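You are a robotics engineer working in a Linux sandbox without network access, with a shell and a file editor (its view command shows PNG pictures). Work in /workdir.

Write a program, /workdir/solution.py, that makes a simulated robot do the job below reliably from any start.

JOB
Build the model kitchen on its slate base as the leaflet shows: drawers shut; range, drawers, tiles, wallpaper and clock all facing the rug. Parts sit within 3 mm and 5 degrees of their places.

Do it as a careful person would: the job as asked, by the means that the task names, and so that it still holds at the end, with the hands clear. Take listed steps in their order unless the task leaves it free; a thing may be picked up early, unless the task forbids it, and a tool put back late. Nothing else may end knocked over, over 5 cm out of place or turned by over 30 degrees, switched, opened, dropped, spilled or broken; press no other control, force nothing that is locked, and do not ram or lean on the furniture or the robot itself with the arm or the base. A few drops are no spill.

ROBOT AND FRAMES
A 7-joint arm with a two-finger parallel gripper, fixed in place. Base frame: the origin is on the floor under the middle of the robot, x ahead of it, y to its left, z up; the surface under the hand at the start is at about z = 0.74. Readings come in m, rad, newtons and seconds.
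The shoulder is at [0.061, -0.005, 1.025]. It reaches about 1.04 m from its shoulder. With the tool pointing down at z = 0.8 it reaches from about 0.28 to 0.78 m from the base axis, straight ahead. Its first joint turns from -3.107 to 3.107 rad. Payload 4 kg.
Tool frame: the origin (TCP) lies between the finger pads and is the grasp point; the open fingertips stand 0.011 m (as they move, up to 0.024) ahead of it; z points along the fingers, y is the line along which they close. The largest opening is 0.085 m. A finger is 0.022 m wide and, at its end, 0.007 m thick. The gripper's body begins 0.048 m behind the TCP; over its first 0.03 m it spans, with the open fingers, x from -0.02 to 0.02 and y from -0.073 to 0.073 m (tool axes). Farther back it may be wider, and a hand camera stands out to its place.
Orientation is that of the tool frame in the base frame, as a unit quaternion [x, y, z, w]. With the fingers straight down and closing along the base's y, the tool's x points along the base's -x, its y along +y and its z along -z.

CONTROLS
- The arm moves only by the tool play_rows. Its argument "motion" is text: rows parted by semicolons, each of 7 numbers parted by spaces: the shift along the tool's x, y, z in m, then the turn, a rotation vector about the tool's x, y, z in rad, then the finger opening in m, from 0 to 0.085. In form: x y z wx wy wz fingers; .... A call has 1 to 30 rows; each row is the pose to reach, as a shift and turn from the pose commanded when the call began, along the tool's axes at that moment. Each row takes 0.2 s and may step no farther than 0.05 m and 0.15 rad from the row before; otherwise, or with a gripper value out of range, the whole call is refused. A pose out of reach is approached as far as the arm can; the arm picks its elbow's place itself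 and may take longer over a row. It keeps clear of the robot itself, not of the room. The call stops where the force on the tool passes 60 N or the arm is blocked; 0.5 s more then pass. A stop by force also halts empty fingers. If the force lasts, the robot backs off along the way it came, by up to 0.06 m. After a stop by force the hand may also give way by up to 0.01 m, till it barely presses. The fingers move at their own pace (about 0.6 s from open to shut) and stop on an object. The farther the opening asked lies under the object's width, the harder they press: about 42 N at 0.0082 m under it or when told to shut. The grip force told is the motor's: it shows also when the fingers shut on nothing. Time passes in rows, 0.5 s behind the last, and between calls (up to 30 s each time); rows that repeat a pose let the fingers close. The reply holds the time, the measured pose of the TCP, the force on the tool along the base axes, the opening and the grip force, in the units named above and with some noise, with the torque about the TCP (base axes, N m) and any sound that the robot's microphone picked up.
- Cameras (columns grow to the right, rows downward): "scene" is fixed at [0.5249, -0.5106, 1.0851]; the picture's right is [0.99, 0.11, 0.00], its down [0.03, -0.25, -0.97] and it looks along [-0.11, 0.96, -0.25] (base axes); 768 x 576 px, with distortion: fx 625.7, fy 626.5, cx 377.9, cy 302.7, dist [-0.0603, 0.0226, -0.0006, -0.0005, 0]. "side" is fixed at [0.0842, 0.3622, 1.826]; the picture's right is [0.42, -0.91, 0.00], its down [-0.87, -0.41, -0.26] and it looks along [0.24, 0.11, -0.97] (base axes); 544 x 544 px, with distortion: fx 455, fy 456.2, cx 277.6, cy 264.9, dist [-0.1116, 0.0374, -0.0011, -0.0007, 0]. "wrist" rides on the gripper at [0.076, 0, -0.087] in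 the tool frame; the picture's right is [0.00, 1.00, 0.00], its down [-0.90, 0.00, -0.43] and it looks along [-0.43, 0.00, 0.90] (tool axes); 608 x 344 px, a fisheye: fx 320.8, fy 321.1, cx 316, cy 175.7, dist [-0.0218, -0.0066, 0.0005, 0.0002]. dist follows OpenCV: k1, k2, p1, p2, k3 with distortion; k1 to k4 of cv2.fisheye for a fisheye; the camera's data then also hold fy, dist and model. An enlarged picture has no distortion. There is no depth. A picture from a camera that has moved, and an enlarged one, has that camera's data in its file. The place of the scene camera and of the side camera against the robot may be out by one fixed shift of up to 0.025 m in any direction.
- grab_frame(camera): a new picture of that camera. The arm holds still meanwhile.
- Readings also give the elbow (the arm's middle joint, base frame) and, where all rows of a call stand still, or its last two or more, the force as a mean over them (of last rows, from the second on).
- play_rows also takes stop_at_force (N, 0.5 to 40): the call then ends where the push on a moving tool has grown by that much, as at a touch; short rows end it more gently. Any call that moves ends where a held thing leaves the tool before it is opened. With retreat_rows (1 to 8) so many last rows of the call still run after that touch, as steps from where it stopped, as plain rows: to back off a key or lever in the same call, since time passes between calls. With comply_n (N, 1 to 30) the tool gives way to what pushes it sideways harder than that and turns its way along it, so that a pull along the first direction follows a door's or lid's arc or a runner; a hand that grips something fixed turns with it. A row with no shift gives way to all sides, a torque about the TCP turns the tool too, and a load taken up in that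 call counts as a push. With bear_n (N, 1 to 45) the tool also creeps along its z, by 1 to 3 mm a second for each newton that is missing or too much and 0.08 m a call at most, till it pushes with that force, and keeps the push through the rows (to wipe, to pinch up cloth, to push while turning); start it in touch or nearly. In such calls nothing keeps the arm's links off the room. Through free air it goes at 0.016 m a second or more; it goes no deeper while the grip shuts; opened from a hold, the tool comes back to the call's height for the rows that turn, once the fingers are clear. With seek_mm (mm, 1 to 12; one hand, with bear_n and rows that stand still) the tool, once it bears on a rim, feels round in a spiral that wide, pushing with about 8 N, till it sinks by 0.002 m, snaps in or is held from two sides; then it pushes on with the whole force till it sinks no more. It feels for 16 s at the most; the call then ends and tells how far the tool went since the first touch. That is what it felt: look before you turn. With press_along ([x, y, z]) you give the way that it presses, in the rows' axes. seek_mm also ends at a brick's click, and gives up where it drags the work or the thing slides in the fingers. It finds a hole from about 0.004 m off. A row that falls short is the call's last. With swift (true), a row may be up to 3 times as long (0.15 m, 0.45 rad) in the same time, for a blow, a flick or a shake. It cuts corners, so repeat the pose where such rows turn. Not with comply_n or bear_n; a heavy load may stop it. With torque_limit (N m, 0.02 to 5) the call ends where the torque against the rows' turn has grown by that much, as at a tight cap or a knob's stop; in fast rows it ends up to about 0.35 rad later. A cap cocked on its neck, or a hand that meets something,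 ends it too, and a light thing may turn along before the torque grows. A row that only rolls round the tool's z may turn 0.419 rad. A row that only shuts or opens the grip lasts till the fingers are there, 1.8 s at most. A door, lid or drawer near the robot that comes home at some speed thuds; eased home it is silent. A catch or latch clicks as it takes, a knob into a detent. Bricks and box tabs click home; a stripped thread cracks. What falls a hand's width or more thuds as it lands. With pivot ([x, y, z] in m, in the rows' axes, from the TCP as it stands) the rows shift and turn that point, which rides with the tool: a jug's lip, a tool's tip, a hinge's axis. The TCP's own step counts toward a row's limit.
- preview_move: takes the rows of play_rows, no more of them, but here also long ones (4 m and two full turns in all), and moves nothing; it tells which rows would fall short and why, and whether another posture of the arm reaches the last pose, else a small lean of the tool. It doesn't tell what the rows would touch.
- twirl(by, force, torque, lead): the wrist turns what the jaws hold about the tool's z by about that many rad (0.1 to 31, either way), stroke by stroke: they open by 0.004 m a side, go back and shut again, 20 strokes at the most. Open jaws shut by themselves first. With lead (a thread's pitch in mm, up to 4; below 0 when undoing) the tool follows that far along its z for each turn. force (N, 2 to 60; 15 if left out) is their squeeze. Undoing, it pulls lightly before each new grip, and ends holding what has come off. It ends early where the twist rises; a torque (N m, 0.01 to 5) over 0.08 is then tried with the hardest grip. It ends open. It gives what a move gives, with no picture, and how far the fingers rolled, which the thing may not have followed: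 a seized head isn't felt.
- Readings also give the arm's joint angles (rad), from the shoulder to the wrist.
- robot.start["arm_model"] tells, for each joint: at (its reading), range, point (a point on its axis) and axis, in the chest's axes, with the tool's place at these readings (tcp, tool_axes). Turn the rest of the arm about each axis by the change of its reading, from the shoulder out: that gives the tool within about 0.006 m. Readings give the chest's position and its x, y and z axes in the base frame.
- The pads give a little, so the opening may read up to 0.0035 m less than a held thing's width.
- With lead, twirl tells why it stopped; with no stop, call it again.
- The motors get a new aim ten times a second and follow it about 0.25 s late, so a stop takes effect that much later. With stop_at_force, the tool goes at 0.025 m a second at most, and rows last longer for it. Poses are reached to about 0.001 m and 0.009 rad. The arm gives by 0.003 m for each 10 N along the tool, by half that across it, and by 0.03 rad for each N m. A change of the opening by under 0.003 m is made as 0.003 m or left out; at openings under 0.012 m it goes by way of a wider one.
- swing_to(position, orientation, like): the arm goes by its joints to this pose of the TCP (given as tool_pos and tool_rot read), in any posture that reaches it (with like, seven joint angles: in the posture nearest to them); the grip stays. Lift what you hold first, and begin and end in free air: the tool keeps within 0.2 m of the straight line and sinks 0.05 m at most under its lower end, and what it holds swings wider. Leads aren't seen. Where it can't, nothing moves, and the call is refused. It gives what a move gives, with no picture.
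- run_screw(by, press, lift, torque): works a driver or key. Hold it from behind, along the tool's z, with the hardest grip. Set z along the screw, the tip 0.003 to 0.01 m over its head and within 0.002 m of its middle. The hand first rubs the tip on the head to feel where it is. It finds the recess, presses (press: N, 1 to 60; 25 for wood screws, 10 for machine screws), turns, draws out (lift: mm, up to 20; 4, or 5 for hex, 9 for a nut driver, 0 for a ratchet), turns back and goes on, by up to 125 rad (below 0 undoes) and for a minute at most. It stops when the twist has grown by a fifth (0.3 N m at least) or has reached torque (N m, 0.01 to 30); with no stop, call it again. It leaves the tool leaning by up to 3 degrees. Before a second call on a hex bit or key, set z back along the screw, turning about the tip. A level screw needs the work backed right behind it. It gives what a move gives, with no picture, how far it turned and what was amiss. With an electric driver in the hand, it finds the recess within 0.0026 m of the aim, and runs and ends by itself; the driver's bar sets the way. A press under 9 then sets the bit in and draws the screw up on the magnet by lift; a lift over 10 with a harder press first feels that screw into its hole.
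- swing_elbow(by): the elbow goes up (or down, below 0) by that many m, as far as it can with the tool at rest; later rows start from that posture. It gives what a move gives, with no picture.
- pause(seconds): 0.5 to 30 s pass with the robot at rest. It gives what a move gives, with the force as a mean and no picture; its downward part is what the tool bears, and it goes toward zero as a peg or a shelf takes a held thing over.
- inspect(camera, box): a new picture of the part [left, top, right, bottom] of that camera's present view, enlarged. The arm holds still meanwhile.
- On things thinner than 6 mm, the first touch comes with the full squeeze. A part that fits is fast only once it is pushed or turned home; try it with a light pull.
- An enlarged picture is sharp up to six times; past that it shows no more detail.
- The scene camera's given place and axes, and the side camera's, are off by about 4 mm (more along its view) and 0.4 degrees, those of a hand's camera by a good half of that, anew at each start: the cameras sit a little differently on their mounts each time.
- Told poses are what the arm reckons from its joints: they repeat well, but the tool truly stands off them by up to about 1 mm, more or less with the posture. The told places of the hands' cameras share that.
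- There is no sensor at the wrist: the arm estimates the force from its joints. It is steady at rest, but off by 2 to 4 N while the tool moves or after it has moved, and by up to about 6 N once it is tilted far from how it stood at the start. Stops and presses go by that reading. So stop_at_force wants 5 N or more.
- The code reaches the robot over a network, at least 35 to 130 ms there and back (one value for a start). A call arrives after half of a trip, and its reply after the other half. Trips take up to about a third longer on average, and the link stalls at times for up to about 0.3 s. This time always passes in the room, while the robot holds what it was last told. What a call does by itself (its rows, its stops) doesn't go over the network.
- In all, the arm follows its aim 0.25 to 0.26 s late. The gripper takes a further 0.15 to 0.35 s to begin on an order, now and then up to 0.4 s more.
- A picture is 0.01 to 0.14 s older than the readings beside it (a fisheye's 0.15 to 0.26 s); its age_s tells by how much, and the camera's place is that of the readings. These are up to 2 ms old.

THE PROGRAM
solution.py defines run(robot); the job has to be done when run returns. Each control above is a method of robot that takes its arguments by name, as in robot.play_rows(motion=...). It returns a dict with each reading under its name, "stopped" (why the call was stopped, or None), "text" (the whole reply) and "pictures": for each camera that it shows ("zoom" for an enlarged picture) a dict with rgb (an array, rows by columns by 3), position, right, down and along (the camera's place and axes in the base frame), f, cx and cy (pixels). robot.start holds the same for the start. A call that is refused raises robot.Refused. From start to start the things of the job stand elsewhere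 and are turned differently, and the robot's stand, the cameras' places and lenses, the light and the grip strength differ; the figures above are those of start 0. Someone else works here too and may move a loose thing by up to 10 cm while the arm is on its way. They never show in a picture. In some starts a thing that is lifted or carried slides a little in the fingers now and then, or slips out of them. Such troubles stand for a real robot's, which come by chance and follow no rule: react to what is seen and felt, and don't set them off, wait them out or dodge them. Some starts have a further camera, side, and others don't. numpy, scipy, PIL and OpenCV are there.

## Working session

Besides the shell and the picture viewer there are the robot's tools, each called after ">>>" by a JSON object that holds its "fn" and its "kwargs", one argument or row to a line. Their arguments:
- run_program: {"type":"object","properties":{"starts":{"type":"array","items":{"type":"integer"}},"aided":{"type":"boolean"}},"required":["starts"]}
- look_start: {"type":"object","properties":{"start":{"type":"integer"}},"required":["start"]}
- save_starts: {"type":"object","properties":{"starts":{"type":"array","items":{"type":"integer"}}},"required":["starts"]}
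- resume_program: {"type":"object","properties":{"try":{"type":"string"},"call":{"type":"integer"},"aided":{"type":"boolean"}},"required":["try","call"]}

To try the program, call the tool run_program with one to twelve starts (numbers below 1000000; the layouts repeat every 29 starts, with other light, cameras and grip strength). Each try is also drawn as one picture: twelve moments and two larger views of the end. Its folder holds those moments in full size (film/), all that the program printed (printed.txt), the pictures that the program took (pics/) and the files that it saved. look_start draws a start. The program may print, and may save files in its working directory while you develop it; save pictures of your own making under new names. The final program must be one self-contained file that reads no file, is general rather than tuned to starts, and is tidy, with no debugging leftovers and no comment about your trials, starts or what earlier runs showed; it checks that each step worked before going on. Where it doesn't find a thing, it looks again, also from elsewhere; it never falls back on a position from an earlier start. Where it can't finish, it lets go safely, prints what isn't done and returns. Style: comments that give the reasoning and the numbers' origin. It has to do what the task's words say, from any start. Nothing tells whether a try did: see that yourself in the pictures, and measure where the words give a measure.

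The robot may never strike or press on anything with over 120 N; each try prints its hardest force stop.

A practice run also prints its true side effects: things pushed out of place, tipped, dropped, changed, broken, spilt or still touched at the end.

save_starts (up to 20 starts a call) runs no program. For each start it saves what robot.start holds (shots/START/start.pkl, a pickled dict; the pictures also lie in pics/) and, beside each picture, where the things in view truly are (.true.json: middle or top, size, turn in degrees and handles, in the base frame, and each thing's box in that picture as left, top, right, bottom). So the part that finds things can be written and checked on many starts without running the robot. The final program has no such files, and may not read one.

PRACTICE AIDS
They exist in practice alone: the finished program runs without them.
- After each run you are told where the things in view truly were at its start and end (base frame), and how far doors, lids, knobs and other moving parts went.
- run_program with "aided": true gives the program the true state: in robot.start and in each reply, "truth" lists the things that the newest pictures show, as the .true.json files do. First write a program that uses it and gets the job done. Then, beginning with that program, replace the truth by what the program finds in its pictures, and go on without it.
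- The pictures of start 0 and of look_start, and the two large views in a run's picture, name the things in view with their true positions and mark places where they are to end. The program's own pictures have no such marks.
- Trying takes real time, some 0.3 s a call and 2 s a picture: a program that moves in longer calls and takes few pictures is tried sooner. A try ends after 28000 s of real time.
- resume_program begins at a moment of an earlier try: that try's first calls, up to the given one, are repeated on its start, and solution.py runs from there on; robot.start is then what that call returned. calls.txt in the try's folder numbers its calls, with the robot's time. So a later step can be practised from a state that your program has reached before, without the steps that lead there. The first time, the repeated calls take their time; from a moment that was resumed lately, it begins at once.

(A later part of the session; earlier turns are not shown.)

```bash
cd /workdir; wc -l src/*.py; cat dev/ed.py; ls dev
```

```text
   179 src/a_geom.py
   157 src/b_arm.py
   307 src/c_view.py
   143 src/d_parts.py
   205 src/e_world.py
   139 src/f_find.py
   258 src/g_scout.py
   119 src/h_grasp.py
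   252 src/i_hand.py
   184 src/j_build.py
   256 src/k_panel.py
    58 src/l_job.py
  2257 total
def sub(f,a,b):
    f='/workdir/src/'+f; s=open(f).read(); assert s.count(a)==1,(f,a,s.count(a)); open(f,'w').write(s.replace(a,b))
def cut(f,a,b,new):
    """replace from a up to (not including) b; b None = end of file"""
    f='/workdir/src/'+f; s=open(f).read(); assert s.count(a)==1,(f,a,s.count(a)); i=s.index(a); j=len(s) if b is None else s.index(b,i+len(a)); open(f,'w').write(s[:i]+new+s[j:])
MS.pkl
__pycache__
base.py
d1.py
d2.py
d3.py
d4.py
d5.py
d6.py
ed.py
fit.py
g1.py
h1.py
head.py
l.sh
l1.py
l2.py
lib.py
m1.py
m2.py
m3.py
m4.py
m5.py
m6.py
m7.py
m8.py
meas.py
mont.py
my.py
offline.py
p1.py
r.sh
rect.py
s1.py
s2.py
sol_drop.py
sol_std.py
sol_stock.py
t.py
t1.py
v.py
v1.py
v2.py
vv.py
x008.py
```

```bash
cd /workdir; cat src/a_geom.py src/b_arm.py
```

```text
import copy
import functools
import itertools
from typing import NamedTuple

import cv2
import numpy as np
from scipy import fft
from scipy.optimize import least_squares
from scipy.spatial import ConvexHull
from scipy.spatial.transform import Rotation

MM = 0.001
DEG = np.pi / 180
EX, EY, EZ = np.eye(3)


# ---------------------------------------------------------------- poses (4 x 4 matrices)

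def unit(v):
    return v / np.maximum(np.linalg.norm(v, axis=-1, keepdims=True), 1e-12)


def turn(w):
    return cv2.Rodrigues(np.asarray(w, float))[0]


def turn_of(R):
    return Rotation.from_matrix(R[:3, :3]).as_rotvec()


def pose(p=(0, 0, 0), R=None):
    T = np.eye(4)
    T[:3, 3] = p
    if R is not None:
        T[:3, :3] = R
    return T


def flat(x, y, z, yaw=0.0):
    return pose((x, y, z), turn(EZ * yaw))


def spin(w):
    return pose(R=turn(w))


def inv(T):
    return pose(-T[:3, 3] @ T[:3, :3], T[:3, :3].T)


def apply(T, X):
    return np.asarray(X) @ T[:3, :3].T + T[:3, 3]


def moved(T, d):
    return pose(T[:3, 3] + d, T[:3, :3])


def yaw_of(T):
    return np.arctan2(T[1, 0], T[0, 0])


def wrap(a):
    return (a + np.pi) % (2 * np.pi) - np.pi


def between(A, B, s):
    return pose(A[:3, 3] + s * (B[:3, 3] - A[:3, 3]), A[:3, :3] @ turn(s * turn_of(inv(A) @ B)))


def about(X, w):
    """A turn about that point."""
    return pose(X, turn(w)) @ pose(-np.asarray(X))


def apart(A, B):
    """Distance and angle between two poses."""
    return np.linalg.norm(A[:3, 3] - B[:3, 3]), np.linalg.norm(turn_of(inv(A) @ B))


# ---------------------------------------------------------------- shapes (given in mm)

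def box(x0, x1, y0, y1, z0, z1):
    return np.array(list(itertools.product((x0, x1), (y0, y1), (z0, z1))), float)


def lathe(profile, x=0.0, y=0.0, sides=36):
    """Corners of a convex round body with the given (radius, height) profile."""
    a = (np.arange(sides) + 0.5) * 2 * np.pi / sides
    return np.vstack([np.c_[x + r * np.cos(a), y + r * np.sin(a), np.full(sides, z)] for r, z in profile])


class Shape:
    """A rigid thing as a union of convex solids, with points spaced along all its edges.

    `paint` lists strokes (from, to, normal) of patterns on a face; each is brighter on its left.
    `vague` solids stand for parts without a clear outline: they take up room and hide, no more.
    """

    def __init__(self, solids, paint=(), step=2.0, vague=()):
        sharp, solids = len(solids), [*solids, *vague]
        self.solids = [corners * MM for corners in solids]
        self.corners = np.vstack(self.solids)
        self.planes, edges = [], []
        for number, corners in enumerate(solids):
            hull = ConvexHull(corners * MM)
            self.planes.append(np.unique(hull.equations.round(7), axis=0))
            for i, (tri, others) in enumerate(zip(hull.simplices, hull.neighbors)):
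                for k, j in enumerate(others):
                    n1, n2 = hull.equations[i, :3], hull.equations[j, :3]
                    if i < j and n1 @ n2 < 0.9999:
                        edges.append((*np.delete(hull.points[tri], k, 0), n1, n2, np.zeros(3), number))
        for a, b, n in paint:
            a, b, n = np.array(a) * MM, np.array(b) * MM, np.array(n, float)
            edges.append((a, b, n, n, unit(np.cross(n, b - a)), -1))
        rows, owner = [], []
        for a, b, n1, n2, bright, number in edges:
            count = int(np.ceil(np.linalg.norm(b - a) / (step * MM) - 0.01))
            for s in (np.arange(count) + 0.5) / count:
                rows.append([a + s * (b - a), (b - a) / count, n1, n2, bright])
                owner.append(number)
        p, span, n1, n2, bright = np.array(rows).transpose(1, 0, 2)
        # An edge that lies flush against another solid of the same thing does not show.
        e = 0.05 * MM
        out1, out2 = unit(n1 - n2 * np.sum(n1 * n2, 1)[:, None]), unit(n2 - n1 * np.sum(n1 * n2, 1)[:, None])
        keep = np.ones(len(p), bool)
        for number, h in enumerate(self.planes):
            for probe in (p + e * (out1 - n2), p + e * (out2 - n1)):
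                keep &= ((probe @ h[:, :3].T + h[:, 3]).max(1) > 0) | np.isin(owner, (number, -1))
        self.p, self.span, self.n1, self.n2, self.bright = p[keep], span[keep], n1[keep], n2[keep], bright[keep]
        self.sharp = np.array(owner)[keep] < sharp
        self.crease = (np.sum(self.n1 * self.n2, 1) < np.cos(40 * DEG)) | self.bright.any(1)
        self.all_planes, self.first_plane = np.vstack(self.planes), np.cumsum([0] + [len(h) for h in self.planes[:-1]])
        self.lo, self.hi = self.corners.min(0), self.corners.max(0)
        self.middle, self.radius = (self.lo + self.hi) / 2, np.linalg.norm(self.hi - self.lo) / 2

    def weighted(self, counts):
        """A copy in which each edge point counts that many times in a fit."""
        twin = copy.copy(self)
        for name in ("p", "span", "n1", "n2", "bright", "sharp", "crease"):
            setattr(twin, name, np.repeat(getattr(self, name), counts, axis=0))
        return twin

    def distance(self, X):
        """Lower bound of the distance from the points to the shape; negative inside."""
        heights = X @ self.all_planes[:, :3].T + self.all_planes[:, 3]
        return np.maximum.reduceat(heights, self.first_plane, axis=1).min(1)

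    def hides(self, X, eye, grow=-0.04 * MM):
        """Which of the points have this shape between them and the eye."""
        hidden = np.zeros(len(X), bool)
        sight = unit(X - eye)
        near = np.flatnonzero(np.linalg.norm(np.cross(sight, self.middle - eye), axis=1) < self.radius + abs(grow))
        for h in self.planes if len(near) else ():
            at_point = X[near] @ h[:, :3].T + h[:, 3] - grow
            rate = h[:, :3] @ eye + h[:, 3] - grow - at_point
            s = -at_point / np.where(np.abs(rate) < 1e-12, 1e-12, rate)
            enter = np.where(rate < 0, s, 0).max(1).clip(0)
            leave = np.where(rate >= 0, s, 1).min(1)
            hidden[near[enter < leave]] = True
        return hidden


def transformed(shape, T):
    return Shape([apply(T, solid) / MM for solid in shape.solids], step=4)


def gap(a, A, b, B, limit):
    """The gap between shape a at pose A and shape b at pose B, or `limit` if it is wider."""
    D = inv(B) @ A
    corners = apply(D, a.corners)
    if (corners.min(0) > b.hi + limit).any() or (corners.max(0) < b.lo - limit).any():
        return limit
    for shape, X in ((b, apply(D, a.p)), (a, apply(inv(D), b.p))):
        X = X[((X > shape.lo - abs(limit)) & (X < shape.hi + abs(limit))).all(1)]
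        if len(X):
            limit = min(limit, shape.distance(X).min())
    return limit


# ---------------------------------------------------------------- the arm and its hand

TABLE = 0.740
# Link lengths as robot.start["arm_model"] gives them: upper arm, forearm, wrist to TCP.
SHOULDER = np.array([0.06, 0.0, 1.0247])
UPPER_ARM, FOREARM, HAND = 0.4208, 0.3143, 0.3095
REACH = 0.722  # of the wrist; leaves the elbow bent by 20 degrees, clear of the stretched posture
WIDE_OPEN = 0.085
DOWN = np.diag([1.0, -1.0, -1.0])  # fingers straight down, camera towards +x
CAMERA = pose((0.076, 0, -0.087), turn(EY * -0.4444) @ turn(EZ * np.pi / 2))  # in the tool frame


def joints(T):
    """Joint angles for a tool pose with the elbow at its highest; None where the arm cannot go."""
    w = T[:3, 3] - HAND * T[:3, 2] - SHOULDER
    d = np.linalg.norm(w)
    if d > REACH or np.hypot(w[0], w[1]) < 0.23 or d < 0.27:
        return None
    q1 = np.arctan2(w[1], w[0])
    q4 = np.arccos((d * d - UPPER_ARM ** 2 - FOREARM ** 2) / (2 * UPPER_ARM * FOREARM))
    q2 = np.arccos(w[2] / d) - np.arctan2(FOREARM * np.sin(q4), UPPER_ARM + FOREARM * np.cos(q4))
    W = (turn(EZ * q1) @ turn(EY * (q2 + q4))).T @ T[:3, :3]
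    q5, q6, q7 = -np.arctan2(W[1, 2], W[0, 2]), np.arccos(np.clip(W[2, 2], -1, 1)), -np.arctan2(-W[2, 1], W[2, 0])
    # Joint 6 ends at 2.04 and joint 7 at 3.05; near q6 = 0 the wrist would flip over, near q2 = 0 the shoulder.
    if q2 < 0.05 or not 0.25 < q6 < 1.97 or abs(q5) > 2.0 or abs(q7) > 2.95:
        return None
    return np.array([q1, q2, 0.0, q4, q5, q6, q7])


def fingertip(opening):
    """How far the fingertips stand ahead of the TCP: they swing on links 57 mm long."""
    return 0.0243 - 0.965 * (0.0569 - np.sqrt(0.05715 ** 2 - (opening / 2 - 0.005) ** 2))


def prism(x, outline):
    """A (y, z) outline drawn out from -x to x."""
    return np.array([(s * x, y, z) for s in (1, -1) for y, z in outline], float)


@functools.lru_cache(None)
def hand_shape(millimetres):
    """Fingers, linkage, body, camera and last arm link at that opening, as measured in pictures."""
    y, tip = millimetres / 2, fingertip(millimetres * MM) / MM
    crank_y, crank_z = np.interp(millimetres, (0, 30, 85), (62, 67, 70)), -np.interp(millimetres, (0, 30, 85), (63, 70, 90))
    finger = [prism(11, [(y, tip), (y + 7, tip), (y + 7, tip - 37.5), (y, tip - 37.5)]),
              prism(7.5, [(y + 7, tip - 6), (y + 13.5, tip - 7), (y + 17, tip - 38), (y + 7, tip - 38)]),
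              prism(14, [(y + 5, tip - 38), (y + 14, tip - 33), (y + 31, tip - 41), (crank_y, crank_z),
                         (crank_y, crank_z - 14), (35, -105), (10, -60)]),
              prism(19.5, [(y + 3, tip - 49), (y + 16, tip - 46), (28, -75), (6, -62)])]
    body = [box(-20, 20, -36, 36, -100, -48), lathe([(39, -150), (39, -92)], sides=10),
            lathe([(47, -370), (47, -150)], sides=10), box(-55, -30, -18, 18, -120, -80),
            box(32, 77, -43, 43, -162, -137)]
    camera = box(35, 98, -18, 18, -120, -80)
    seen = finger + [f * [1, -1, 1] for f in finger] + body[:1]
    return Shape(seen + body[1:] + [camera], step=5), Shape(seen, step=50)


def hand(opening):
    return hand_shape(round(opening / MM))[0]


class Arm:
    """The robot's calls in terms of tool poses in the base frame."""

    def __init__(self, robot):
        self.robot, self.lens = robot, robot.start["pictures"]["wrist"]
        self.mount = np.eye(4)  # where the wrist camera truly sits, against its told place
        self.offset = np.zeros(3)  # of the camera's told place against the tool's; up to 1 mm
        self.tag = ""  # DEV
        self.note(robot.start)
        self.aim, self.grip, self.stop = self.tool, WIDE_OPEN, None

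    def note(self, reply):
        self.reply, self.opening = reply, reply["opening"]
        self.tool = pose(reply["tool_pos"] + self.offset, Rotation.from_quat(reply["tool_rot"]).as_matrix())
        self.force = np.array(reply.get("mean force", reply["wrist_force"]))
        for key in set(reply) - KNOWN:  # DEV
            log("  REPLY", key, reply[key])  # DEV

    def pause(self, seconds=0.5):
        self.note(self.robot.pause(seconds=seconds))

    def follow(self, poses, stride=0.035, pressing=False, **options):
        """Goes through the poses in straight lines; tells whether it got to the end.

        Rows count from the commanded pose, so that is tracked here; only after a stop, or where
        the arm fell short, is it taken anew from the readings. A pressing arm gives like a
        spring and is meant to stay behind its aim.
        """
        rows, last = [], self.aim
        for T in poses:
            far, angle = apart(last, T)
            count = int(max(1, np.ceil(far / stride), np.ceil(angle / 0.12)))
            rows += [between(last, T, (k + 1) / count) for k in range(count)]
            last = T
        # 16 rows keep a call's turn under 2 rad, where rotation vectors still step evenly.
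        for first in range(0, len(rows), 16):
            steps = [inv(self.aim) @ T for T in rows[first:first + 16]]
            motion = ";".join(" ".join(f"{v:.6f}" for v in (*D[:3, 3], *turn_of(D), self.grip)) for D in steps)
            self.note(self.robot.play_rows(motion=motion, **options))
            end = self.aim @ steps[-1]
            self.aim, self.stop = pose(end[:3, 3], turn(turn_of(end))), self.reply["stopped"]
            if self.stop or not (pressing or self.arrived()):
                log("  short", self.stop, np.round(apart(self.tool, self.aim), 4), self.force)  # DEV
                self.pause()
                if self.stop or not self.arrived():
                    self.aim, self.stop = self.tool, self.stop or "short of its aim"
                    return False
        return True

    def arrived(self):
        far, angle = apart(self.tool, self.aim)
        return far < 4 * MM and angle < 0.03

        self.grip = float(np.clip(opening, 0, WIDE_OPEN))
        self.note(self.robot.play_rows(motion=f"0 0 0 0 0 0 {self.grip:.4f}"))

    def pixel(self, X):
        """Where points show in the fisheye picture."""
        Y = apply(inv(self.tool @ CAMERA), X)
        r = np.maximum(np.hypot(Y[..., 0], Y[..., 1]), 1e-9)
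        angle = np.arctan2(r, Y[..., 2])
        return (self.lens["f"] * angle / r)[..., None] * Y[..., :2] + [self.lens["cx"], self.lens["cy"]]

    def picture(self, X=None, half=1.0):
        """An enlarged picture of what lies within `half` (m) of the point X, or of the middle."""
        self.pause()  # the picture is 0.2 s old, and the arm takes a while over its last millimetre
        size = np.array(self.lens["rgb"].shape[1::-1])
        middle, span = size / 2, size[1] / 2
        if X is not None:
            far = np.linalg.norm(X - apply(self.tool, CAMERA[:3, 3]))
            span = np.clip(self.lens["f"] * np.arctan(half / far), size[1] / 10, span)
            middle = np.clip(self.pixel(X), span, size - span)
        reply = self.robot.inspect(camera="wrist", box=[int(round(v)) for v in (*(middle - span), *(middle + span))])
        view = View(reply["pictures"]["zoom"], self.mount, self.opening)
        SAVED.append(dict(tag=self.tag, pic=view.picture, opening=self.opening))  # DEV
        # Poses are counted as the camera's places are, so that what is seen can be aimed at.
        shift = view.tool[:3, 3] - self.tool[:3, 3]
        self.offset, self.aim, self.tool = self.offset + shift, moved(self.aim, shift), view.tool
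        return view


def polar(T):
    """A tool pose as bearing, radius, height, lean (two numbers) and roll, seen from the shoulder."""
    x, y, _ = T[:3, 3] - SHOULDER
    bearing = np.arctan2(y, x)
    R = turn(EZ * -bearing) @ T[:3, :3]
    lean = unit(np.cross(-EZ, R[:, 2])) * np.arccos(np.clip(-R[2, 2], -1, 1))
    return np.array([bearing, np.hypot(x, y), T[2, 3], lean[0], lean[1], yaw_of(turn(-lean) @ R)])


def from_polar(c):
    R = turn(EZ * c[0]) @ turn([c[3], c[4], 0]) @ turn(EZ * c[5]) @ DOWN
    return pose((SHOULDER[0] + c[1] * np.cos(c[0]), SHOULDER[1] + c[1] * np.sin(c[0]), c[2]), R)
```

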